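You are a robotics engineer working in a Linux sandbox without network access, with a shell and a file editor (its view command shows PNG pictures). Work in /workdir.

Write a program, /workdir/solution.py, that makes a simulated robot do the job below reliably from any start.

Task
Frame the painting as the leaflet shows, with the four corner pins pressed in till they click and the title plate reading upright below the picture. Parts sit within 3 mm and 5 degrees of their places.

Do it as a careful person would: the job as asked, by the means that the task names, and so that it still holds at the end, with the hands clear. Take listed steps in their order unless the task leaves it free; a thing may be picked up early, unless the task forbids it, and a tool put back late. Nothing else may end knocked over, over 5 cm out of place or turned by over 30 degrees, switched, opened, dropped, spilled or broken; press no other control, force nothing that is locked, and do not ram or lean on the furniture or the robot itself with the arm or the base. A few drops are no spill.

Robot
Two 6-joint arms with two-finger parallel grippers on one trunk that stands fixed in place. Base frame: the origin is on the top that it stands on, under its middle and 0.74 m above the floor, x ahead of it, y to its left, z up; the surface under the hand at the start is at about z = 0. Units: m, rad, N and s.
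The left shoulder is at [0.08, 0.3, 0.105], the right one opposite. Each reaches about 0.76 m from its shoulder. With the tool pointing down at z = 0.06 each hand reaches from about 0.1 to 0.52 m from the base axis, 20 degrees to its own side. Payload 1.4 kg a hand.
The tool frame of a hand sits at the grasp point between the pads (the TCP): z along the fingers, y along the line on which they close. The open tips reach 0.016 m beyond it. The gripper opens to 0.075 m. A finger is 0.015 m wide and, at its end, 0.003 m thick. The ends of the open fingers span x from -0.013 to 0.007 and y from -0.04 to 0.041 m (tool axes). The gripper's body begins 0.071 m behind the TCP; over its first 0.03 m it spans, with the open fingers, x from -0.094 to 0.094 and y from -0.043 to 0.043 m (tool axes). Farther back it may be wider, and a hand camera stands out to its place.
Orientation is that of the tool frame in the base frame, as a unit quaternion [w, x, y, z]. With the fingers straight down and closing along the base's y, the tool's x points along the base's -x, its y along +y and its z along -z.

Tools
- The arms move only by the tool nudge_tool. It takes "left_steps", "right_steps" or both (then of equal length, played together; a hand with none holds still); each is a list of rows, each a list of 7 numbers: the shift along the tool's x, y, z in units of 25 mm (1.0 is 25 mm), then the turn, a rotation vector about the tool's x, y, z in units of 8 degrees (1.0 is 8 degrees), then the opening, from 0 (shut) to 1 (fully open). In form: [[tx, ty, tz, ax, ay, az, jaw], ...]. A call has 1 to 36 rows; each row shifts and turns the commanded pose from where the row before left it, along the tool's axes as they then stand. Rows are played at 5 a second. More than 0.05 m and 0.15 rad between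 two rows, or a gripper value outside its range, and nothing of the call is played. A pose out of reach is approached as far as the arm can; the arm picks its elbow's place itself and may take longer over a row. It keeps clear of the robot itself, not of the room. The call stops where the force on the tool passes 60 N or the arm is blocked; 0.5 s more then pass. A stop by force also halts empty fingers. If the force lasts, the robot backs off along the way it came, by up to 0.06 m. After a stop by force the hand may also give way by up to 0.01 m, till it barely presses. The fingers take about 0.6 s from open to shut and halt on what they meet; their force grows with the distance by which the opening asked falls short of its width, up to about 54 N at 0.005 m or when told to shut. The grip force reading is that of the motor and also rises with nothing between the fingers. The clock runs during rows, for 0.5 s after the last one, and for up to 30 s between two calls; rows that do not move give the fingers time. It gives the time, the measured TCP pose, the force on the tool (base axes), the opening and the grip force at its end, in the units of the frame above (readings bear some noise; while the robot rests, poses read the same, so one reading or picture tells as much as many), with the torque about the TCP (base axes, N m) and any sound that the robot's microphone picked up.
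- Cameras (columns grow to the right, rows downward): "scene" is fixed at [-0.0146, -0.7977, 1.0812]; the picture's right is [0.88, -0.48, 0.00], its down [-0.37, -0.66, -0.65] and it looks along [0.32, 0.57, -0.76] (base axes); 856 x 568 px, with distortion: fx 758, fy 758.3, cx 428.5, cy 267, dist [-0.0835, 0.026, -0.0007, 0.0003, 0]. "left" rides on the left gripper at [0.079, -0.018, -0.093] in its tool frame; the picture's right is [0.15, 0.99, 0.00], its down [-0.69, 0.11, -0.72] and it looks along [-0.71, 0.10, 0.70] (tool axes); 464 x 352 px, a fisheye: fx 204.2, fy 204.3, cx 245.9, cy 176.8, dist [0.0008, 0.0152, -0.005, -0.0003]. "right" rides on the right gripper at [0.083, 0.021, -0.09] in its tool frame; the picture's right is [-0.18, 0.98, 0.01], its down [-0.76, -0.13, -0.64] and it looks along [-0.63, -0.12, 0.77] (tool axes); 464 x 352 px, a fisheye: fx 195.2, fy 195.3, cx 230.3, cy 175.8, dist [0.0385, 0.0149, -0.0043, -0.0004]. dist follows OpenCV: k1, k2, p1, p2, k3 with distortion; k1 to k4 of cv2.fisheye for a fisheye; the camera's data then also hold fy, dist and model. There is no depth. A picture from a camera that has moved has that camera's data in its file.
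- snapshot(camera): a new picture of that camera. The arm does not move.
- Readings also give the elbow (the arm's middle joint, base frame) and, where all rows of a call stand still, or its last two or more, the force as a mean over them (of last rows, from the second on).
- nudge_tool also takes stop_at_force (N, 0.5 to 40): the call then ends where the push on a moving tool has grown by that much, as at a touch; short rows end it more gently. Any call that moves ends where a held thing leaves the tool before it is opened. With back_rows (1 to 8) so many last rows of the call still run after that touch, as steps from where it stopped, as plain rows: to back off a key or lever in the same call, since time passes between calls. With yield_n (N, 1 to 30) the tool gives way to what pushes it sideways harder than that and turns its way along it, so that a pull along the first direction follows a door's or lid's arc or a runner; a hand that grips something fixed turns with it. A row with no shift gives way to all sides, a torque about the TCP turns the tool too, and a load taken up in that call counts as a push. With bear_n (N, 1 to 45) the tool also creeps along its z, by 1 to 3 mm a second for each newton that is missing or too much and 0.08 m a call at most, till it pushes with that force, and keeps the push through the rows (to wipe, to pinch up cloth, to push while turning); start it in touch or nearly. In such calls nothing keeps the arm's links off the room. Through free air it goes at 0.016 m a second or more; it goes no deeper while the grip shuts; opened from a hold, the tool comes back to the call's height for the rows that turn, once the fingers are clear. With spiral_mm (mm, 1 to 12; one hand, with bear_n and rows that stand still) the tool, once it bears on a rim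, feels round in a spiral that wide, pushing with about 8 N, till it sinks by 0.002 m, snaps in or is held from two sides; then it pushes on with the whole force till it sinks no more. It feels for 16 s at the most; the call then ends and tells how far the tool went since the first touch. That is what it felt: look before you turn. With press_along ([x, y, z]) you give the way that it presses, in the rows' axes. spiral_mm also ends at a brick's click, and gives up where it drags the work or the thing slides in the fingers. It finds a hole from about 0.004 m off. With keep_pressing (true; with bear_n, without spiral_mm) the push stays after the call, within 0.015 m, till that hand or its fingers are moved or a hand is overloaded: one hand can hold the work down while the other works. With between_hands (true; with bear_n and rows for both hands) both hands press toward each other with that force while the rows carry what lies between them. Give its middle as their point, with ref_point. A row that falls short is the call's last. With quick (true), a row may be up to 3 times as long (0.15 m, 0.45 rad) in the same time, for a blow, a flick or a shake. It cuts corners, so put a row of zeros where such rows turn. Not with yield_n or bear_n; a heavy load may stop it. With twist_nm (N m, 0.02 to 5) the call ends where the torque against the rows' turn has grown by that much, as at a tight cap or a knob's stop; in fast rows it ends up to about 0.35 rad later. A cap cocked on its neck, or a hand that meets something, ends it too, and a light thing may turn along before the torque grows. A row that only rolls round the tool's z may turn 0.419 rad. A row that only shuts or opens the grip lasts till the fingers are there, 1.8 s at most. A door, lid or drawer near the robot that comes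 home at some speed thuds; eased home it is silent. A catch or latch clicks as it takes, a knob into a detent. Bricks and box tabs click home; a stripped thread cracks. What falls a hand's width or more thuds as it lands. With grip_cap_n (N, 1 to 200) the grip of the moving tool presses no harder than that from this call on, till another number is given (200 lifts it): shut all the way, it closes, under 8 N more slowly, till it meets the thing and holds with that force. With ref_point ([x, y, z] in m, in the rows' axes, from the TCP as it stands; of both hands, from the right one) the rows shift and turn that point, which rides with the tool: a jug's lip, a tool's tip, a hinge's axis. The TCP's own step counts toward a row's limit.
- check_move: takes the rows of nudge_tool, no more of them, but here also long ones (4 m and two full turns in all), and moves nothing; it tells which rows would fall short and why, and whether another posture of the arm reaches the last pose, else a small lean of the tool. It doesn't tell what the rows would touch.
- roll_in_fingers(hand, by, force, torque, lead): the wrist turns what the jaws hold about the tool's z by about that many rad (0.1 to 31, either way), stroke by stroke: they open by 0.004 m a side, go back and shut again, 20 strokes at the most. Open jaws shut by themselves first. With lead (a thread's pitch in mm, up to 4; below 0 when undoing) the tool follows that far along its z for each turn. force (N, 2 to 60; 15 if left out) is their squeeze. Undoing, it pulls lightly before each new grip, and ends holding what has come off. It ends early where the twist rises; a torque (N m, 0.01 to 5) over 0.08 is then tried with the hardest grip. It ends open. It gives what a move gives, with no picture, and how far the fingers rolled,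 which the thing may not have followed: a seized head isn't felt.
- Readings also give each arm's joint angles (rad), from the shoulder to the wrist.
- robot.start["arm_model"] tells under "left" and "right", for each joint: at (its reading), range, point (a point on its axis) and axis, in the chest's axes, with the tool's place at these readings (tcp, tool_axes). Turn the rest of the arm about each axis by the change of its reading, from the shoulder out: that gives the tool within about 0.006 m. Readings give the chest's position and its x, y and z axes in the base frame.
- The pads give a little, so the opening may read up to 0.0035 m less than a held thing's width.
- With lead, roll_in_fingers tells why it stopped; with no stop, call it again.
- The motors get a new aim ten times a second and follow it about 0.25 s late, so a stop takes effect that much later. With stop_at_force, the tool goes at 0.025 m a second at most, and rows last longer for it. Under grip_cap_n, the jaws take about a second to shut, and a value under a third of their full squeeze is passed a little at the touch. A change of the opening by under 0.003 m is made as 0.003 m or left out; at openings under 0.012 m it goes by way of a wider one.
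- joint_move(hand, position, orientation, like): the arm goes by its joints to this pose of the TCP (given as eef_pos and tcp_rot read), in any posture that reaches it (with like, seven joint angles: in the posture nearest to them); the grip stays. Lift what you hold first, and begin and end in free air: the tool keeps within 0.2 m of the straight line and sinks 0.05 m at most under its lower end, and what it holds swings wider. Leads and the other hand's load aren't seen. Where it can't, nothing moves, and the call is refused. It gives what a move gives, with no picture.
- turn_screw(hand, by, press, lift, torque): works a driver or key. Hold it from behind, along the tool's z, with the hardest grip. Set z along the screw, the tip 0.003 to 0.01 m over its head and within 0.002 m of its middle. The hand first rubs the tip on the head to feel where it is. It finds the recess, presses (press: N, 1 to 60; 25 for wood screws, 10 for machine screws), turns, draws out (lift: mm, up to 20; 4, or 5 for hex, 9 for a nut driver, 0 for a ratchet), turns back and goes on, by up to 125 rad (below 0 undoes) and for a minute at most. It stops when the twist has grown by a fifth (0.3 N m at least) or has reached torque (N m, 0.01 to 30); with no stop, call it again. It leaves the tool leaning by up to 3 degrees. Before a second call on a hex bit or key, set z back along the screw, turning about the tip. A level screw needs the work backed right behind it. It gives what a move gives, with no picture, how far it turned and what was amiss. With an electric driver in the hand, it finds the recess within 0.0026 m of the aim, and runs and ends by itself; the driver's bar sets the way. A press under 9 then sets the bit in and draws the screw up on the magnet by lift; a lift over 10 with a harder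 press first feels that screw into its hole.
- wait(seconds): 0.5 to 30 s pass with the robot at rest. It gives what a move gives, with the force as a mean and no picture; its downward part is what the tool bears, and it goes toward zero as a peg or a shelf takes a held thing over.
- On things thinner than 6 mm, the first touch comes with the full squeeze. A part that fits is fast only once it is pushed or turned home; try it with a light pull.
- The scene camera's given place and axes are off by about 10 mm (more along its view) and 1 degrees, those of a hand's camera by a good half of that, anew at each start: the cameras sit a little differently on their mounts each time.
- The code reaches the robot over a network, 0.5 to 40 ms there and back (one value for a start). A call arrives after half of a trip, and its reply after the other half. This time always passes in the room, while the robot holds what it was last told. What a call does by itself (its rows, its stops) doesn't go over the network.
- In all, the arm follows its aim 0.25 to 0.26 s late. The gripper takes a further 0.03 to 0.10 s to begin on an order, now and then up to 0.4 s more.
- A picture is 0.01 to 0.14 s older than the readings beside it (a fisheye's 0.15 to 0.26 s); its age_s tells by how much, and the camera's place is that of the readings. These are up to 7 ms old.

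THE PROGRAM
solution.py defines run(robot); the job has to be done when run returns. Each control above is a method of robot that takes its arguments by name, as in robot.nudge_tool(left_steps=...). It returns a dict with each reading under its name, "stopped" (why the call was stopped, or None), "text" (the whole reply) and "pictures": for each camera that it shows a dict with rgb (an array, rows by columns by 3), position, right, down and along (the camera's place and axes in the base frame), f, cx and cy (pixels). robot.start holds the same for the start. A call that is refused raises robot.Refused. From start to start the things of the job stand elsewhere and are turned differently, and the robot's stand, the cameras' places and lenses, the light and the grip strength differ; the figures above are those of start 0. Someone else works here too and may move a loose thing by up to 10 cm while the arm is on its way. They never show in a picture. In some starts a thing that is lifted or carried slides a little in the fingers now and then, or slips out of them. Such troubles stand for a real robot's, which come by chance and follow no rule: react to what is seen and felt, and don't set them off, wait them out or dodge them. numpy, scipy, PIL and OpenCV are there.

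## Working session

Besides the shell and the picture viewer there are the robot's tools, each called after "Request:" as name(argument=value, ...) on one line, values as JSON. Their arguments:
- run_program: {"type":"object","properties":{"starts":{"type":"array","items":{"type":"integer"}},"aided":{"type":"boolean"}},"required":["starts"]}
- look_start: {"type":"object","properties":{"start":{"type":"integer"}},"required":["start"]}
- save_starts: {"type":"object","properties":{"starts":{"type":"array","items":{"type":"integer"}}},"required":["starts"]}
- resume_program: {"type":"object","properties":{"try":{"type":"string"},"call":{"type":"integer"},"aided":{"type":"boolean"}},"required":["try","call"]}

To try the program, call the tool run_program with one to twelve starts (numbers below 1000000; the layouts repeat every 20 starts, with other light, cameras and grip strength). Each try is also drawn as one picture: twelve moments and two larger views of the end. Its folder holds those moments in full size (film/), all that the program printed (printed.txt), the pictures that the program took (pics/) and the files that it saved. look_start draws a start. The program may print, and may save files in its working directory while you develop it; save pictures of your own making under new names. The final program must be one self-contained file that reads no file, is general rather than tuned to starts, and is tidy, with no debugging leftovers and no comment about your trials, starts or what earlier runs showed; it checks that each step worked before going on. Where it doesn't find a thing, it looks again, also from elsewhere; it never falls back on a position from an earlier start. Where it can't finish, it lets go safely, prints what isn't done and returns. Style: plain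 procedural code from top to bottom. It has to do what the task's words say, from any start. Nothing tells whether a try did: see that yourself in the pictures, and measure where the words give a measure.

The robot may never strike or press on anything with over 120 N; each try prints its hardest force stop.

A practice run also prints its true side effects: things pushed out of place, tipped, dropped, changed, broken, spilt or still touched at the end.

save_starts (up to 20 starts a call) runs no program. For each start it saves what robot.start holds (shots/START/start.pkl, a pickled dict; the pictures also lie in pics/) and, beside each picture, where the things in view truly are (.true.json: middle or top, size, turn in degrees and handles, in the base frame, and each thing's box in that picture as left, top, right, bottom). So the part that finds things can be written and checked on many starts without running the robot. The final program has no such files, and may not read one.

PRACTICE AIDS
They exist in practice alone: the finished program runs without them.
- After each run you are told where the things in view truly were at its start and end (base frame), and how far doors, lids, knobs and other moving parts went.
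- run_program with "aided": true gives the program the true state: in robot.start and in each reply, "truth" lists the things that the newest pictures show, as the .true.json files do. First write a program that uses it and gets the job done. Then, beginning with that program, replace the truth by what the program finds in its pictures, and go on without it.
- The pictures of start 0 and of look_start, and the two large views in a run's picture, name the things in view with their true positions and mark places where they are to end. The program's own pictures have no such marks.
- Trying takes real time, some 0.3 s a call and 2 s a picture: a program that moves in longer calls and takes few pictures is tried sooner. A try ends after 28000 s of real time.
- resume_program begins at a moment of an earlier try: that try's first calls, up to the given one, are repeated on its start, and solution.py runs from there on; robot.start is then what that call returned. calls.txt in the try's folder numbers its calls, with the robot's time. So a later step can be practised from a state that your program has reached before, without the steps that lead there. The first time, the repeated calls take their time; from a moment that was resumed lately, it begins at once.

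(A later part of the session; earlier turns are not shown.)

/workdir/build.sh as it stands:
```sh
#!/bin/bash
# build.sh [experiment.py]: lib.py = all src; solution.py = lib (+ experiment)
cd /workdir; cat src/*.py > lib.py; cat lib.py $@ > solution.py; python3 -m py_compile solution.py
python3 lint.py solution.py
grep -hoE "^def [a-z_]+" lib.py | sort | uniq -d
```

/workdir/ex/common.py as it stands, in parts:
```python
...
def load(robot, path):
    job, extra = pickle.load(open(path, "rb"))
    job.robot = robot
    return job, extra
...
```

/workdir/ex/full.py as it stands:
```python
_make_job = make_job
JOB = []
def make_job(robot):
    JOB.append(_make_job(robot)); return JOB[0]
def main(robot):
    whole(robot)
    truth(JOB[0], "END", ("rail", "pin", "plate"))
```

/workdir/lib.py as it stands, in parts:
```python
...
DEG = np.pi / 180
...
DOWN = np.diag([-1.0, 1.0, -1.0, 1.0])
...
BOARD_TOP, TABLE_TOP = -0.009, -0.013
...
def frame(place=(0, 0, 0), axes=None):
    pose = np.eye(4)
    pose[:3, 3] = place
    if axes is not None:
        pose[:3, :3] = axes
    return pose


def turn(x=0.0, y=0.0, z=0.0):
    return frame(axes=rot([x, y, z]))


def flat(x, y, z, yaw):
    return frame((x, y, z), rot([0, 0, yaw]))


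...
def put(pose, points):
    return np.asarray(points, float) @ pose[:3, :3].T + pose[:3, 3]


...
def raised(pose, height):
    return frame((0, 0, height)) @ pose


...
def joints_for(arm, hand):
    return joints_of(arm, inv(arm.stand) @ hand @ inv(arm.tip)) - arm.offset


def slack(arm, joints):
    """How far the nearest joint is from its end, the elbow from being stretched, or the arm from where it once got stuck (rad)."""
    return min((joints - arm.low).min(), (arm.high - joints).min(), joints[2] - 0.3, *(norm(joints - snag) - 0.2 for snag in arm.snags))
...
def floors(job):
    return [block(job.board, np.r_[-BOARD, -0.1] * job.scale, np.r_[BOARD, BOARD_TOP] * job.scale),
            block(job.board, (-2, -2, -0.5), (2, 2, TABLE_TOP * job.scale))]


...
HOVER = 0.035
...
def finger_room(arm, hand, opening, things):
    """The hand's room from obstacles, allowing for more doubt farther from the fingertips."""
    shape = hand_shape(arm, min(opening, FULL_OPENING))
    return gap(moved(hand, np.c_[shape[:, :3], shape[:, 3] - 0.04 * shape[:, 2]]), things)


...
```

Request:
run_program(starts=[601,602,603,604,605,606,607,608,609,610])

```text
start 601: the program ran to its end; ended at 1556 s after 721 calls; force stops 0; side effects: none; picture: runs/084_start601/film.png
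truly, at the start (base frame, m): drilled frame rail middle [0.265, 0.232, 0.004], turned 1.0 degrees; long frame rail middle [0.363, 0.164, 0.004], turned 173.0 degrees; short frame rail middle [0.38, -0.28, 0.004], turned -177.0 degrees; short frame rail middle [0.247, -0.47, 0.004], turned -99.0 degrees; title plate middle [0.268, 0.334, 0.002], turned 152.0 degrees; corner pin middle [0.484, -0.397, 0.004], turned 89.0 degrees; corner pin middle [0.351, -0.36, 0.004], turned 117.0 degrees; corner pin middle [0.516, -0.462, 0.004], turned 100.0 degrees; corner pin middle [0.348, -0.488, 0.004], turned -178.0 degrees; framing board middle [0.371, -0.074, 0.008], turned -87.0 degrees; mounted painting middle [0.371, -0.074, 0.002], turned -87.0 degrees; framing leaflet middle [0.634, -0.062, 0.116], turned -87.0 degrees
truly, at the end (base frame, m): drilled frame rail middle [0.276, -0.079, 0.013], turned -87.0 degrees; long frame rail middle [0.467, -0.07, 0.013], turned 93.0 degrees; short frame rail middle [0.366, 0.05, 0.013], turned -177.0 degrees; short frame rail middle [0.377, -0.198, 0.013], turned 3.0 degrees; title plate middle [0.276, -0.079, 0.022], turned -88.0 degrees; corner pin middle [0.473, -0.194, 0.016], turned -27.0 degrees; corner pin middle [0.281, -0.203, 0.016], turned 119.0 degrees; corner pin middle [0.27, 0.045, 0.016], turned 179.0 degrees; corner pin middle [0.461, 0.054, 0.016], turned 155.0 degrees; framing board middle [0.371, -0.075, 0.008], turned -87.0 degrees; mounted painting middle [0.371, -0.075, 0.002], turned -87.0 degrees; book middle [0.551, 0.749, 0.247], turned -87.0 degrees

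start 602: the program ran to its end; ended at 1861 s after 868 calls; force stops 0; side effects: none; picture: runs/084_start602/film.png
truly, at the start (base frame, m): drilled frame rail middle [0.421, 0.276, 0.012], turned 174.0 degrees; long frame rail middle [0.412, 0.228, 0.012], turned 170.0 degrees; short frame rail middle [0.232, -0.174, 0.012], turned -9.0 degrees; short frame rail middle [0.365, -0.277, 0.012], turned 175.0 degrees; title plate middle [0.316, 0.34, 0.011], turned -10.0 degrees; corner pin middle [0.22, -0.387, 0.011], turned 140.0 degrees; corner pin middle [0.42, -0.403, 0.011], turned -23.0 degrees; corner pin middle [0.445, -0.323, 0.011], turned 137.0 degrees; corner pin middle [0.235, -0.348, 0.011], turned 42.0 degrees; framing board middle [0.392, -0.001, 0.015], turned -96.0 degrees; mounted painting middle [0.392, -0.001, 0.009], turned -96.0 degrees; framing leaflet middle [0.66, -0.031, 0.122], turned -96.0 degrees
truly, at the end (base frame, m): drilled frame rail middle [0.3, 0.009, 0.02], turned 84.0 degrees; long frame rail middle [0.488, -0.01, 0.02], turned 84.0 degrees; short frame rail middle [0.407, 0.122, 0.02], turned -6.0 degrees; short frame rail middle [0.381, -0.122, 0.02], turned 174.0 degrees; title plate middle [0.3, 0.009, 0.029], turned -96.0 degrees; corner pin middle [0.501, 0.112, 0.023], turned 141.0 degrees; corner pin middle [0.476, -0.132, 0.023], turned -46.0 degrees; corner pin middle [0.312, 0.131, 0.023], turned 110.0 degrees; corner pin middle [0.287, -0.113, 0.023], turned -177.0 degrees; framing board middle [0.393, -0.001, 0.015], turned -96.0 degrees

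start 603: the program ran to its end; ended at 1907 s after 857 calls; force stops 0; side effects: none; picture: runs/084_start603/film.png
truly, at the start (base frame, m): drilled frame rail middle [0.359, 0.25, 0.008], turned 2.0 degrees; long frame rail middle [0.472, 0.341, 0.008], turned -3.0 degrees; short frame rail middle [0.378, -0.168, 0.008], turned -177.0 degrees; short frame rail middle [0.56, -0.376, 0.004], turned 84.0 degrees; title plate middle [0.441, 0.424, 0.007], turned -17.0 degrees; corner pin middle [0.41, -0.263, 0.007], turned 6.0 degrees; corner pin middle [0.427, -0.352, 0.007], turned -157.0 degrees; corner pin middle [0.294, -0.404, 0.003], turned 112.0 degrees; corner pin middle [0.285, -0.231, 0.007], turned 15.0 degrees; mounted painting middle [0.369, 0.036, 0.005], turned -87.0 degrees; framing board middle [0.369, 0.036, 0.011], turned -87.0 degrees; framing leaflet middle [0.63, 0.066, 0.12], turned -88.0 degrees
truly, at the end (base frame, m): drilled frame rail middle [0.275, 0.031, 0.016], turned -87.0 degrees; long frame rail middle [0.465, 0.043, 0.016], turned -87.0 degrees; short frame rail middle [0.377, -0.086, 0.016], turned -177.0 degrees; short frame rail middle [0.363, 0.16, 0.016], turned -177.0 degrees; title plate middle [0.275, 0.031, 0.025], turned -86.0 degrees; corner pin middle [0.281, -0.091, 0.019], turned 179.0 degrees; corner pin middle [0.471, -0.081, 0.019], turned -30.0 degrees; corner pin middle [0.457, 0.165, 0.019], turned 59.0 degrees; corner pin middle [0.267, 0.154, 0.019], turned -82.0 degrees; mounted painting middle [0.369, 0.037, 0.005], turned -87.0 degrees; framing board middle [0.369, 0.036, 0.011], turned -87.0 degrees

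start 604: the program ran to its end; ended at 2126 s after 982 calls; force stops 0; side effects: none; picture: runs/084_start604/film.png
truly, at the start (base frame, m): drilled frame rail middle [0.346, 0.382, 0.009], turned -179.0 degrees; long frame rail middle [0.274, 0.312, 0.009], turned 2.0 degrees; short frame rail middle [0.316, -0.114, 0.009], turned -179.0 degrees; short frame rail middle [0.506, -0.178, 0.009], turned 19.0 degrees; title plate middle [0.42, 0.47, 0.009], turned 26.0 degrees; corner pin middle [0.367, -0.222, 0.009], turned -17.0 degrees; corner pin middle [0.378, -0.321, 0.005], turned 38.0 degrees; corner pin middle [0.231, -0.335, 0.005], turned -165.0 degrees; corner pin middle [0.506, -0.297, 0.009], turned 13.0 degrees; mounted painting middle [0.355, 0.106, 0.007], turned -87.0 degrees; framing board middle [0.355, 0.106, 0.013], turned -87.0 degrees; framing leaflet middle [0.618, 0.121, 0.122], turned -87.0 degrees
truly, at the end (base frame, m): drilled frame rail middle [0.259, 0.099, 0.018], turned 94.0 degrees; long frame rail middle [0.453, 0.112, 0.018], turned 94.0 degrees; short frame rail middle [0.364, -0.019, 0.018], turned -176.0 degrees; short frame rail middle [0.347, 0.231, 0.018], turned -176.0 degrees; title plate middle [0.259, 0.099, 0.027], turned -86.0 degrees; corner pin middle [0.25, 0.225, 0.021], turned -82.0 degrees; corner pin middle [0.267, -0.025, 0.021], turned -172.0 degrees; corner pin middle [0.444, 0.238, 0.022], turned 97.0 degrees; corner pin middle [0.461, -0.013, 0.021], turned 77.0 degrees; mounted painting middle [0.356, 0.106, 0.007], turned -86.0 degrees; framing board middle [0.355, 0.106, 0.013], turned -87.0 degrees; framing leaflet middle [0.618, 0.121, 0.122], turned -87.0 degrees

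start 605: the program ran to its end; ended at 1925 s after 896 calls; force stops 0; side effects: none; picture: runs/084_start605/film.png
truly, at the start (base frame, m): drilled frame rail middle [0.3, 0.179, 0.003], turned 5.0 degrees; long frame rail middle [0.343, 0.25, 0.003], turned 12.0 degrees; short frame rail middle [0.472, -0.287, 0.003], turned 175.0 degrees; short frame rail middle [0.503, -0.354, 0.003], turned -173.0 degrees; title plate middle [0.289, 0.341, 0.003], turned -109.0 degrees; corner pin middle [0.416, -0.448, 0.003], turned 28.0 degrees; corner pin middle [0.24, -0.372, -0.001], turned -153.0 degrees; corner pin middle [0.544, -0.42, 0.003], turned -90.0 degrees; corner pin middle [0.349, -0.38, 0.003], turned -39.0 degrees; framing board middle [0.379, -0.043, 0.007], turned -84.0 degrees; mounted painting middle [0.379, -0.043, 0.001], turned -84.0 degrees; framing leaflet middle [0.641, -0.017, 0.113], turned -84.0 degrees
truly, at the end (base frame, m): drilled frame rail middle [0.281, -0.052, 0.012], turned -85.0 degrees; long frame rail middle [0.478, -0.034, 0.012], turned -85.0 degrees; short frame rail middle [0.392, -0.17, 0.012], turned -175.0 degrees; short frame rail middle [0.368, 0.084, 0.012], turned -175.0 degrees; title plate middle [0.281, -0.052, 0.021], turned -85.0 degrees; corner pin middle [0.269, 0.075, 0.015], turned 69.0 degrees; corner pin middle [0.49, -0.161, 0.015], turned -131.0 degrees; corner pin middle [0.466, 0.093, 0.015], turned 114.0 degrees; corner pin middle [0.293, -0.179, 0.015], turned 167.0 degrees; framing board middle [0.379, -0.043, 0.007], turned -84.0 degrees; mounted painting middle [0.379, -0.043, 0.001], turned -85.0 degrees

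start 606: the program ran to its end; ended at 1779 s after 772 calls; force stops 0; side effects: none; picture: runs/084_start606/film.png
truly, at the start (base frame, m): drilled frame rail middle [0.353, 0.298, 0.004], turned 5.0 degrees; long frame rail middle [0.376, 0.23, 0.004], turned -168.0 degrees; short frame rail middle [0.309, -0.257, 0.004], turned 1.0 degrees; short frame rail middle [0.276, -0.416, 0.004], turned -113.0 degrees; title plate middle [0.297, 0.347, 0.004], turned 167.0 degrees; corner pin middle [0.572, -0.473, 0.0], turned -82.0 degrees; corner pin middle [0.634, -0.387, 0.0], turned 170.0 degrees; corner pin middle [0.437, -0.303, 0.004], turned 162.0 degrees; corner pin middle [0.382, -0.318, 0.003], turned 18.0 degrees; mounted painting middle [0.394, -0.005, 0.002], turned -84.0 degrees; framing board middle [0.394, -0.005, 0.008], turned -84.0 degrees; framing leaflet middle [0.657, 0.023, 0.119], turned -84.0 degrees
truly, at the end (base frame, m): drilled frame rail middle [0.297, -0.015, 0.013], turned -84.0 degrees; long frame rail middle [0.493, 0.007, 0.013], turned 96.0 degrees; short frame rail middle [0.409, -0.131, 0.013], turned 6.0 degrees; short frame rail middle [0.381, 0.122, 0.013], turned -174.0 degrees; title plate middle [0.298, 0.347, 0.004], turned 167.0 degrees; corner pin middle [0.31, -0.142, 0.016], turned 54.0 degrees; corner pin middle [0.736, -0.389, 0.0], turned 178.0 degrees; corner pin middle [0.283, 0.111, 0.016], turned -87.0 degrees; framing board middle [0.394, -0.005, 0.008], turned -84.0 degrees
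Stopped: the corner pin lies where no hand can get at it. Not in place: title plate, corner pin.

start 607: the program ran to its end; ended at 1754 s after 816 calls; force stops 0; side effects: none; picture: runs/084_start607/film.png
truly, at the start (base frame, m): drilled frame rail middle [0.28, 0.37, 0.01], turned -2.0 degrees; long frame rail middle [0.29, 0.299, 0.01], turned 9.0 degrees; short frame rail middle [0.247, -0.155, 0.01], turned -170.0 degrees; short frame rail middle [0.321, -0.224, 0.01], turned -174.0 degrees; title plate middle [0.319, 0.476, 0.01], turned 31.0 degrees; corner pin middle [0.467, -0.171, 0.009], turned 107.0 degrees; corner pin middle [0.532, -0.269, 0.006], turned 142.0 degrees; corner pin middle [0.507, -0.341, 0.006], turned 159.0 degrees; corner pin middle [0.467, -0.368, 0.006], turned 72.0 degrees; framing leaflet middle [0.565, 0.081, 0.122], turned -86.0 degrees; mounted painting middle [0.303, 0.062, 0.008], turned -86.0 degrees; framing board middle [0.303, 0.062, 0.014], turned -86.0 degrees
truly, at the end (base frame, m): drilled frame rail middle [0.2, 0.06, 0.019], turned -86.0 degrees; long frame rail middle [0.403, 0.073, 0.019], turned -86.0 degrees; short frame rail middle [0.293, 0.198, 0.019], turned 4.0 degrees; short frame rail middle [0.31, -0.065, 0.019], turned -176.0 degrees; title plate middle [0.2, 0.06, 0.028], turned -87.0 degrees; corner pin middle [0.395, 0.204, 0.022], turned -9.0 degrees; corner pin middle [0.412, -0.058, 0.022], turned 24.0 degrees; corner pin middle [0.209, -0.072, 0.022], turned -172.0 degrees; corner pin middle [0.192, 0.191, 0.022], turned -102.0 degrees; mounted painting middle [0.302, 0.066, 0.008], turned -86.0 degrees; framing board middle [0.303, 0.062, 0.014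], turned -86.0 degrees; framing leaflet middle [0.571, 0.079, 0.122], turned -87.0 degrees

start 608: the program ran to its end; ended at 1889 s after 851 calls; force stops 0; side effects: none; picture: runs/084_start608/film.png
truly, at the start (base frame, m): drilled frame rail middle [0.438, 0.261, 0.007], turned 166.0 degrees; long frame rail middle [0.42, 0.204, 0.007], turned 174.0 degrees; short frame rail middle [0.379, -0.212, 0.007], turned 174.0 degrees; short frame rail middle [0.404, -0.303, 0.007], turned -177.0 degrees; title plate middle [0.505, 0.346, 0.006], turned 128.0 degrees; corner pin middle [0.28, -0.405, 0.006], turned -50.0 degrees; corner pin middle [0.456, -0.178, 0.006], turned 10.0 degrees; corner pin middle [0.207, -0.231, 0.003], turned 48.0 degrees; corner pin middle [0.42, -0.488, 0.003], turned -76.0 degrees; framing board middle [0.399, -0.009, 0.011], turned -96.0 degrees; mounted painting middle [0.399, -0.009, 0.005], turned -96.0 degrees; framing leaflet middle [0.661, -0.035, 0.119], turned -96.0 degrees
truly, at the end (base frame, m): drilled frame rail middle [0.305, 0.0, 0.015], turned 85.0 degrees; long frame rail middle [0.495, -0.018, 0.015], turned 85.0 degrees; short frame rail middle [0.411, 0.114, 0.015], turned 175.0 degrees; short frame rail middle [0.388, -0.132, 0.015], turned 175.0 degrees; title plate middle [0.305, 0.0, 0.024], turned -95.0 degrees; corner pin middle [0.506, 0.105, 0.018], turned -84.0 degrees; corner pin middle [0.483, -0.14, 0.018], turned -84.0 degrees; corner pin middle [0.294, -0.122, 0.018], turned 150.0 degrees; corner pin middle [0.316, 0.123, 0.018], turned 129.0 degrees; framing board middle [0.399, -0.009, 0.011], turned -96.0 degrees; mounted painting middle [0.4, -0.009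, 0.005], turned -95.0 degrees

start 609: the program ran to its end; ended at 2208 s after 976 calls; force stops 0; side effects: none; picture: runs/084_start609/film.png
truly, at the start (base frame, m): drilled frame rail middle [0.383, 0.301, 0.01], turned 170.0 degrees; long frame rail middle [0.389, 0.21, 0.01], turned 177.0 degrees; short frame rail middle [0.369, -0.232, 0.01], turned 177.0 degrees; short frame rail middle [0.46, -0.347, 0.01], turned -179.0 degrees; title plate middle [0.435, 0.359, 0.012], turned -18.0 degrees; corner pin middle [0.378, -0.42, 0.009], turned -75.0 degrees; corner pin middle [0.233, -0.378, 0.009], turned -103.0 degrees; corner pin middle [0.558, -0.42, 0.006], turned -176.0 degrees; corner pin middle [0.256, -0.189, 0.009], turned -94.0 degrees; framing board middle [0.379, -0.016, 0.014], turned -93.0 degrees; mounted painting middle [0.379, -0.016, 0.007], turned -93.0 degrees; framing leaflet middle [0.642, -0.028, 0.125], turned -93.0 degrees
truly, at the end (base frame, m): drilled frame rail middle [0.278, -0.008, 0.019], turned 87.0 degrees; long frame rail middle [0.48, -0.019, 0.019], turned 87.0 degrees; short frame rail middle [0.372, -0.144, 0.019], turned 177.0 degrees; short frame rail middle [0.386, 0.117, 0.019], turned 177.0 degrees; title plate middle [0.278, -0.008, 0.028], turned -94.0 degrees; corner pin middle [0.472, -0.149, 0.022], turned -20.0 degrees; corner pin middle [0.285, 0.122, 0.022], turned -77.0 degrees; corner pin middle [0.486, 0.111, 0.022], turned -150.0 degrees; corner pin middle [0.271, -0.138, 0.022], turned -141.0 degrees; framing board middle [0.379, -0.016, 0.014], turned -93.0 degrees; mounted painting middle [0.379, -0.013, 0.007], turned -93.0 degrees

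start 610: the program ran to its end; ended at 2214 s after 993 calls; force stops 0; side effects: none; picture: runs/084_start610/film.png
truly, at the start (base frame, m): drilled frame rail middle [0.379, 0.231, 0.012], turned -4.0 degrees; long frame rail middle [0.384, 0.15, 0.012], turned 179.0 degrees; short frame rail middle [0.379, -0.274, 0.012], turned 179.0 degrees; short frame rail middle [0.46, -0.504, 0.011], turned -153.0 degrees; title plate middle [0.458, 0.263, 0.011], turned 4.0 degrees; corner pin middle [0.461, -0.379, 0.011], turned -68.0 degrees; corner pin middle [0.211, -0.116, 0.008], turned -1.0 degrees; corner pin middle [0.155, -0.148, 0.008], turned 170.0 degrees; corner pin middle [0.282, -0.497, 0.008], turned -50.0 degrees; framing board middle [0.381, -0.066, 0.016], turned -91.0 degrees; mounted painting middle [0.381, -0.066, 0.01], turned -91.0 degrees; framing leaflet middle [0.646, -0.07, 0.13], turned -91.0 degrees
truly, at the end (base frame, m): drilled frame rail middle [0.285, -0.065, 0.02], turned -91.0 degrees; long frame rail middle [0.478, -0.069, 0.02], turned -91.0 degrees; short frame rail middle [0.379, -0.192, 0.02], turned 179.0 degrees; short frame rail middle [0.384, 0.058, 0.02], turned 179.0 degrees; title plate middle [0.285, -0.066, 0.029], turned -92.0 degrees; corner pin middle [0.282, -0.19, 0.023], turned 71.0 degrees; corner pin middle [0.287, 0.06, 0.023], turned -164.0 degrees; corner pin middle [0.481, 0.056, 0.023], turned -29.0 degrees; corner pin middle [0.475, -0.194, 0.023], turned -94.0 degrees; framing board middle [0.382, -0.066, 0.016], turned -91.0 degrees; mounted painting middle [0.381, -0.067, 0.01], turned -91.0 degrees
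```

```bash
cd /workdir; sed -n '/^def hand_balls/,/^def fixtures/p;/^def elbow_room/,$p' src/20_room.py; sed -n '/arm kinematics/,$p' src/10_geometry.py
```

```text
def hand_balls(opening):
    """Fingers and gripper body as balls in the hand's frame, whose origin lies between the fingertips."""
    balls = []
    for back, near, far, thick in FINGER_SECTIONS:
        for x, side in product(np.linspace(near - thick / 2, far + thick / 2, 4), (-1, 1)):
            balls.append([x, side * (opening + thick) / 2, -max(back, thick / 2, -1.1 * x), thick / 2])
    balls += [[x, y, -0.105, 0.014] for x in (-0.005, -0.043, -0.081) for y in (-0.03, 0.0, 0.03)]
    balls += [[-0.044, 0, -back, 0.032] for back in (0.13, 0.17)]
    return np.array(balls)


def hand_shape(arm, opening):
    camera = put(arm.mount, (0, 0, -0.016))
    stalk = np.linspace(camera, [-0.044, 0, -0.135], 5)[1:4]
    return np.vstack([hand_balls(round(opening, 3)), np.c_[stalk, [0.008] * 3], np.r_[camera, 0.017]])


def link_balls(arm, joints):
    shoulder, elbow, pitch, wrist = put(arm.stand, links_of(arm, joints + arm.offset))
    motor = wrist + 0.045 * rot([0, 0, joints[0]]) @ rot([0, joints[1:4].sum(), 0])[:, 0]
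    centres = np.vstack([np.linspace(shoulder, elbow, 6), np.linspace(elbow, pitch, 6)[1:], wrist, motor])
    return np.c_[centres, np.full(len(centres), 0.04)]


def leaflet(job):
    return block(job.site @ frame((0, 0.17, TABLE_TOP)) @ turn(x=-35 * DEG), (-0.211, 0, 0), (0.211, 0.025, 0.33))


def furniture(job):
    """What stands about and has to be given a wide berth: leaflet, walls, shelves, the robot's mast and the arms' feet."""
    things = [leaflet(job),
              block(flat(*job.site[:3, 3], -np.pi / 2), (-2, 0.37, -1), (2, 1, 1)),
              block(job.site, (-1, -0.3, -1), (-0.62, 1, 1)),
              block(frame(), (-1, -2, -1), (REAR, 2, 1))]
    things += [block(frame(), (-0.2, -half, -0.1), (half, half, top)) for half, top in MAST]
    return things + [block(frame(arm.base), (-0.085, -0.075, -0.2), (0.077, 0.075, 0.02)) for arm in job.arms]


def fixtures(job):
def elbow_room(job, arm, joints, opening, load=None, alone=False):
    """The room that the arm and its load have from the furniture and from the robot itself."""
    shape = hand_shape(arm, opening) if load is None else np.vstack([hand_shape(arm, opening), load])
    hand, links = moved(hand_of(arm, joints), shape), link_balls(arm, joints)
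    mate = other(job, arm)
    theirs = np.vstack([link_balls(mate, mate.joints), moved(hand_now(mate), hand_shape(mate, mate.jaw)[::-3])])
    mine = np.vstack([hand, links[4:]])
    apart = [(cdist(a[:, :3], b[:, :3]) - a[:, 3, None] - b[:, 3]).min() for a, b in ((mine, theirs), (hand, links[:6]))]
    return min(gap(mine, furniture(job)), 1.0 if alone else apart[0] - 0.015, apart[1] - 0.022)


def load_of(job, arm):
    return None if arm.held is None else moved(arm.held.grip, part_balls(job, arm.held))


# ---------------------------------------------------------------- arm kinematics
# Joints here are: swing, shoulder, elbow, wrist pitch, wrist side tilt and roll.

USED_JOINTS = [0, 1, 3, 4, 5, 6]


def make_arm(start, name):
    """Link lengths and joint ranges of one arm, from the robot's own model."""
    model = start["arm_model"][name]
    point = np.array(model["point"])[USED_JOINTS] + start["chest position"]
    axis = np.array(model["axis"])[USED_JOINTS]
    tool = frame(np.add(model["tcp"], start["chest position"]), np.array(model["tool_axes"]).T)
    wrist = point[4] + axis[4] * ((point[5] - point[4]) @ axis[4])
    ahead = np.cross(axis[1], UP)
    hand_ahead = axis[4] * np.sign(axis[4] @ ahead)
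    hand_up = np.cross(hand_ahead, axis[1])
    arm = SimpleNamespace(
        name=name, side=np.sign(point[0][1]), base=np.r_[point[0][:2], point[1][2]],
        shoulder=(point[1] - point[0]) @ ahead, upper=norm(point[2] - point[1]), fore=norm(point[3] - point[2]),
        drop=np.array([(wrist - point[3]) @ hand_ahead, 0, (wrist - point[3]) @ hand_up]),
        wrist=put(inv(tool), wrist), offset=np.zeros(6), stand=frame(), tip=frame((0, 0, 0.0155)), mount=None, tips_seen=None,
        aim=read_pose(start, name), jaw=start[name + "_opening"], held=None, cast=np.ones(3), snags=[])
    arm.sense = np.sign([axis[0][2], 1, axis[2] @ axis[1], axis[3] @ axis[1], axis[4] @ hand_ahead, -axis[5] @ tool[:3, 2]])
    arm.zero = joints_of(arm, tool) - arm.sense * np.array(model["at"])[USED_JOINTS]
    arm.low, arm.high = arm.zero + np.sort(arm.sense * np.array(model["range"])[USED_JOINTS].T, axis=0)
    return arm


def read_pose(reply, name):
    w, x, y, z = reply[name + "_tcp_rot"]
    return frame(reply[name + "_eef_pos"], Rotation.from_quat([x, y, z, w]).as_matrix())


def joints_of(arm, tool):
    """Joint angles for a pose of the TCP; the elbow is straight where the pose is too far off."""
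    x, y, z = put(tool, arm.wrist) - arm.base
    swing = math.atan2(y, x)
    axes = rot([0, 0, -swing]) @ tool[:3, :3] @ DOWN[:3, :3]
    pitch = math.atan2(axes[0, 2], axes[2, 2])
    side = -math.asin(min(1.0, max(-1.0, axes[1, 2])))
    roll = math.atan2(axes[1, 0], axes[1, 1])
    out, _, up = np.array([math.hypot(x, y) - arm.shoulder, 0, z]) - rot([0, pitch, 0]) @ arm.drop
    bend = (out ** 2 + up ** 2 - arm.upper ** 2 - arm.fore ** 2) / (2 * arm.upper * arm.fore)
    elbow = math.acos(min(1.0, max(-1.0, bend)))
    shoulder = math.atan2(out, up) - math.atan2(arm.fore * math.sin(elbow), arm.upper + arm.fore * math.cos(elbow))
    return np.array([swing, shoulder, elbow, pitch - shoulder - elbow, side, roll])


def links_of(arm, joints):
    """Shoulder, elbow, wrist pitch joint and wrist centre."""
    swing, shoulder, elbow, wrist = joints[:4]
    steps = [[arm.shoulder, 0, 0], [arm.upper * math.sin(shoulder), 0, arm.upper * math.cos(shoulder)],
             [arm.fore * math.sin(shoulder + elbow), 0, arm.fore * math.cos(shoulder + elbow)],
             rot([0, shoulder + elbow + wrist, 0]) @ arm.drop]
    return np.cumsum(steps, axis=0) @ rot([0, 0, swing]).T + arm.base


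def tool_of(arm, joints):
    axes = (rot([0, 0, joints[0]]) @ rot([0, joints[1] + joints[2] + joints[3], 0])
            @ rot([joints[4], 0, 0]) @ rot([0, 0, joints[5]]) @ DOWN[:3, :3])
    return frame(links_of(arm, joints)[3] - axes @ arm.wrist, axes)


def hand_of(arm, joints):
    """Where the fingertips truly are when the motors read these joints."""
    return arm.stand @ tool_of(arm, joints + arm.offset) @ arm.tip


def joints_for(arm, hand):
    return joints_of(arm, inv(arm.stand) @ hand @ inv(arm.tip)) - arm.offset


def slack(arm, joints):
    """How far the nearest joint is from its end, the elbow from being stretched, or the arm from where it once got stuck (rad)."""
    return min((joints - arm.low).min(), (arm.high - joints).min(), joints[2] - 0.3, *(norm(joints - snag) - 0.2 for snag in arm.snags))
```

View /workdir/runs/084_start606/film.png

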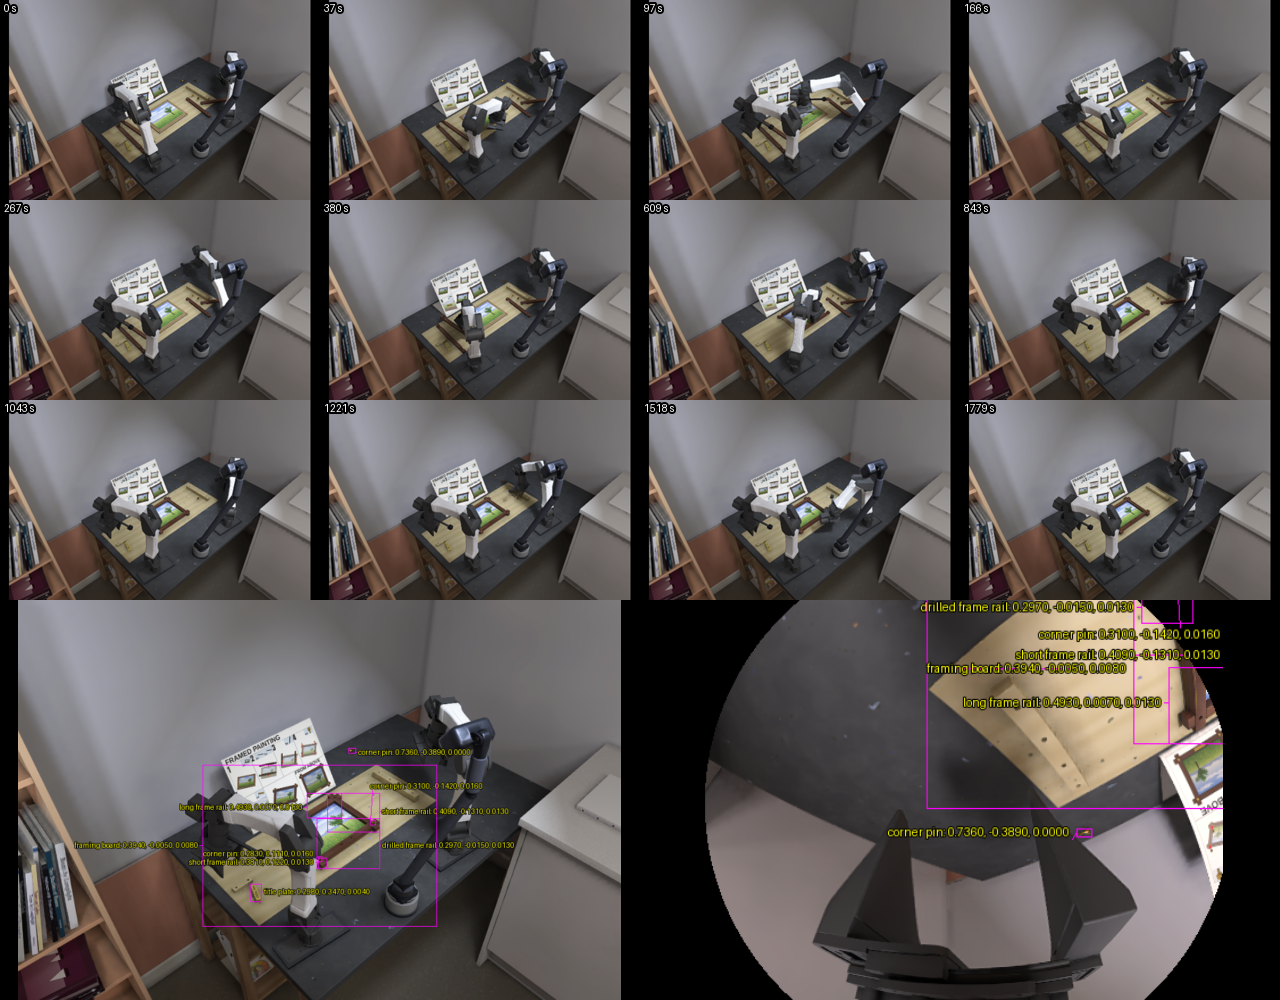

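```bash
cd /workdir && ./build.sh ex/common.py ex/full.py; ls runs/083_start206/m*.pkl | head -20; head -20 data.py | cut -c1-160; cat > t110.py <<'EOF'
from lib import *
import pickle
job,_=pickle.load(open("runs/083_start206/m757.pkl","rb"))
arm=job.arms[1]; print(arm.base, arm.upper, arm.fore, arm.wrist, arm.drop, arm.shoulder, arm.offset)
zt=put(job.board,(0.39,0.33,TABLE_TOP*job.scale))[2]; print(zt)
res=[]
b=-8*DEG
for lean in range(30,85,3):
  for roll in range(-180,180,10):
    for opening in (0,):
        best=None
        for r in np.arange(0.62,0.78,0.004):
            hand=flat(*arm.base[:2],zt+0.005,b)@frame((r,0,0))@turn(y=-lean*DEG)@turn(z=roll*DEG)@DOWN
            if min(slack(arm,joints_for(arm,hand)),slack(arm,joints_for(arm,raised(hand,HOVER))))>0.07: best=r; h=hand
        if best and finger_room(arm,h,0.008,floors(job))>0.001: res.append((round(best,3),lean,roll,round(finger_room(arm,h,0.008,floors(job)),4), h[2,:3].round(2)))
res.sort(key=lambda r:-r[0])
seen=set()
for r in res:
    if r[2] not in seen: print(r); seen.add(r[2])
EOF
python3 t110.py
```

```text
runs/083_start206/m105.pkl
runs/083_start206/m148.pkl
runs/083_start206/m153.pkl
runs/083_start206/m175.pkl
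runs/083_start206/m416.pkl
runs/083_start206/m548.pkl
runs/083_start206/m655.pkl
runs/083_start206/m757.pkl
runs/083_start206/m84.pkl
runs/083_start206/m880.pkl
runs/083_start206/m962.pkl
runs/083_start206/m965.pkl
import glob
from crop import *
np.set_printoptions(precision=3,suppress=True,linewidth=200)
def fat(v):
    v.rgb=np.float32(v.picture['rgb']/getattr(v.arm,'cast',1));v.log=np.log(v.rgb+10);return v
def get(n):
    f=sorted(glob.glob(f'/workdir/runs/01[5-8]_start{n}/job.pkl'))[-1]
    job,(cv,sv,t0,t1)=pickle.load(open(f,'rb'))
    for a in job.arms: a.cast=np.ones(3)
    job.site=job.board=job.painting
    balance_colours(job,[fat(v) for v in cv])
    return job,[fat(v) for v in sv],t0,t1
def show(job,part,v,pose,K=5,size=(300,300),centre=(0,0,0)):
    u=pixels(v,put(pose,centre));c=np.array(size)/2
    im=cv2.warpAffine(v.picture['rgb'],np.array([[K,0,c[0]-K*u[0]],[0,K,c[1]-K*u[1]]]),size,flags=cv2.INTER_CUBIC);im=np.uint8(255*(im/255)**.65)[...,::-1].copy
    P=outline_of(job,part,pose,False)(v.pose[:3,3])[:,:3]
    for q,ok in zip(pixels(v,P),in_sight(v,P)): cv2.circle(im,np.int32(np.round((q-u)*K+c)),1,(0,255,0) if ok else (255,0,0),-1)
    return im
def K(f):
    job,(part,vs)=pickle.load(open(f,'rb')); return job,part,[fat(v) for v in vs]
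[ 0.06   -0.2999  0.1051] 0.2640084468345663 0.2522607579470101 [-4.40260731e-02  5.65085083e-06 -1.66319357e-01] [-2.4003838e-05  0.0000000e+00 -7.4001312e-02] 0.019991300000000004 [-0.00601088 -0.00262929  0.00575041  0.00375023  0.02530075 -0.00828386]
-0.008032129380556637
(np.float64(0.684), 39, -110, np.float64(0.0011), array([ 0.22,  0.59, -0.78]))
(np.float64(0.684), 39, 110, np.float64(0.0011), array([ 0.22, -0.59, -0.78]))
(np.float64(0.68), 39, -100, np.float64(0.0011), array([ 0.11,  0.62, -0.78]))
(np.float64(0.68), 39, 100, np.float64(0.0011), array([ 0.11, -0.62, -0.78]))
(np.float64(0.672), 39, -90, np.float64(0.0011), array([-0.  ,  0.63, -0.78]))
(np.float64(0.672), 39, 90, np.float64(0.0011), array([-0.  , -0.63, -0.78]))
(np.float64(0.652), 36, -80, np.float64(0.0011), array([-0.1 ,  0.58, -0.81]))
(np.float64(0.652), 36, 80, np.float64(0.0011), array([-0.1 , -0.58, -0.81]))
(np.float64(0.644), 42, -10, np.float64(0.0013), array([-0.66,  0.12, -0.74]))
(np.float64(0.644), 42, 0, np.float64(0.0019), array([-0.67,  0.  , -0.74]))
(np.float64(0.644), 42, 10, np.float64(0.0013), array([-0.66, -0.12, -0.74]))
(np.float64(0.632), 33, -70, np.float64(0.0012), array([-0.19,  0.51, -0.84]))
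(np.float64(0.632), 33, 70, np.float64(0.0012), array([-0.19, -0.51, -0.84]))
(np.float64(0.632), 39, -20, np.float64(0.0013), array([-0.59,  0.22, -0.78]))
(np.float64(0.632), 39, 20, np.float64(0.0013), array([-0.59, -0.22, -0.78]))
(np.float64(0.624), 33, -60, np.float64(0.0012), array([-0.27,  0.47, -0.84]))
(np.float64(0.624), 33, 60, np.float64(0.0012), array([-0.27, -0.47, -0.84]))
(np.float64(0.624), 36, -30, np.float64(0.0013), array([-0.51,  0.29, -0.81]))
(np.float64(0.624), 36, 30, np.float64(0.0013), array([-0.51, -0.29, -0.81]))
```

```bash
cd /workdir; cp final_084.py solution.py; sed -i 's/zt+0.005/zt+0.0072/; s/print(r); seen/print(*r); seen/' t110.py; python3 t110.py | head -14
```

```text
[ 0.06   -0.2999  0.1051] 0.2640084468345663 0.2522607579470101 [-4.40260731e-02  5.65085083e-06 -1.66319357e-01] [-2.4003838e-05  0.0000000e+00 -7.4001312e-02] 0.019991300000000004 [-0.00601088 -0.00262929  0.00575041  0.00375023  0.02530075 -0.00828386]
-0.008032129380556637
0.76 66 -90 0.0012 [-0.    0.91 -0.41]
0.76 66 90 0.0012 [-0.   -0.91 -0.41]
0.748 60 -100 0.0015 [ 0.15  0.85 -0.5 ]
0.748 60 100 0.0015 [ 0.15 -0.85 -0.5 ]
0.74 60 -80 0.0012 [-0.15  0.85 -0.5 ]
0.74 60 80 0.0012 [-0.15 -0.85 -0.5 ]
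0.736 54 -110 0.002 [ 0.28  0.76 -0.59]
0.736 54 110 0.002 [ 0.28 -0.76 -0.59]
0.728 57 -70 0.0011 [-0.29  0.79 -0.54]
0.724 57 70 0.0011 [-0.29 -0.79 -0.54]
0.712 54 -60 0.0013 [-0.4   0.7  -0.59]
0.712 54 60 0.0013 [-0.4  -0.7  -0.59]
```

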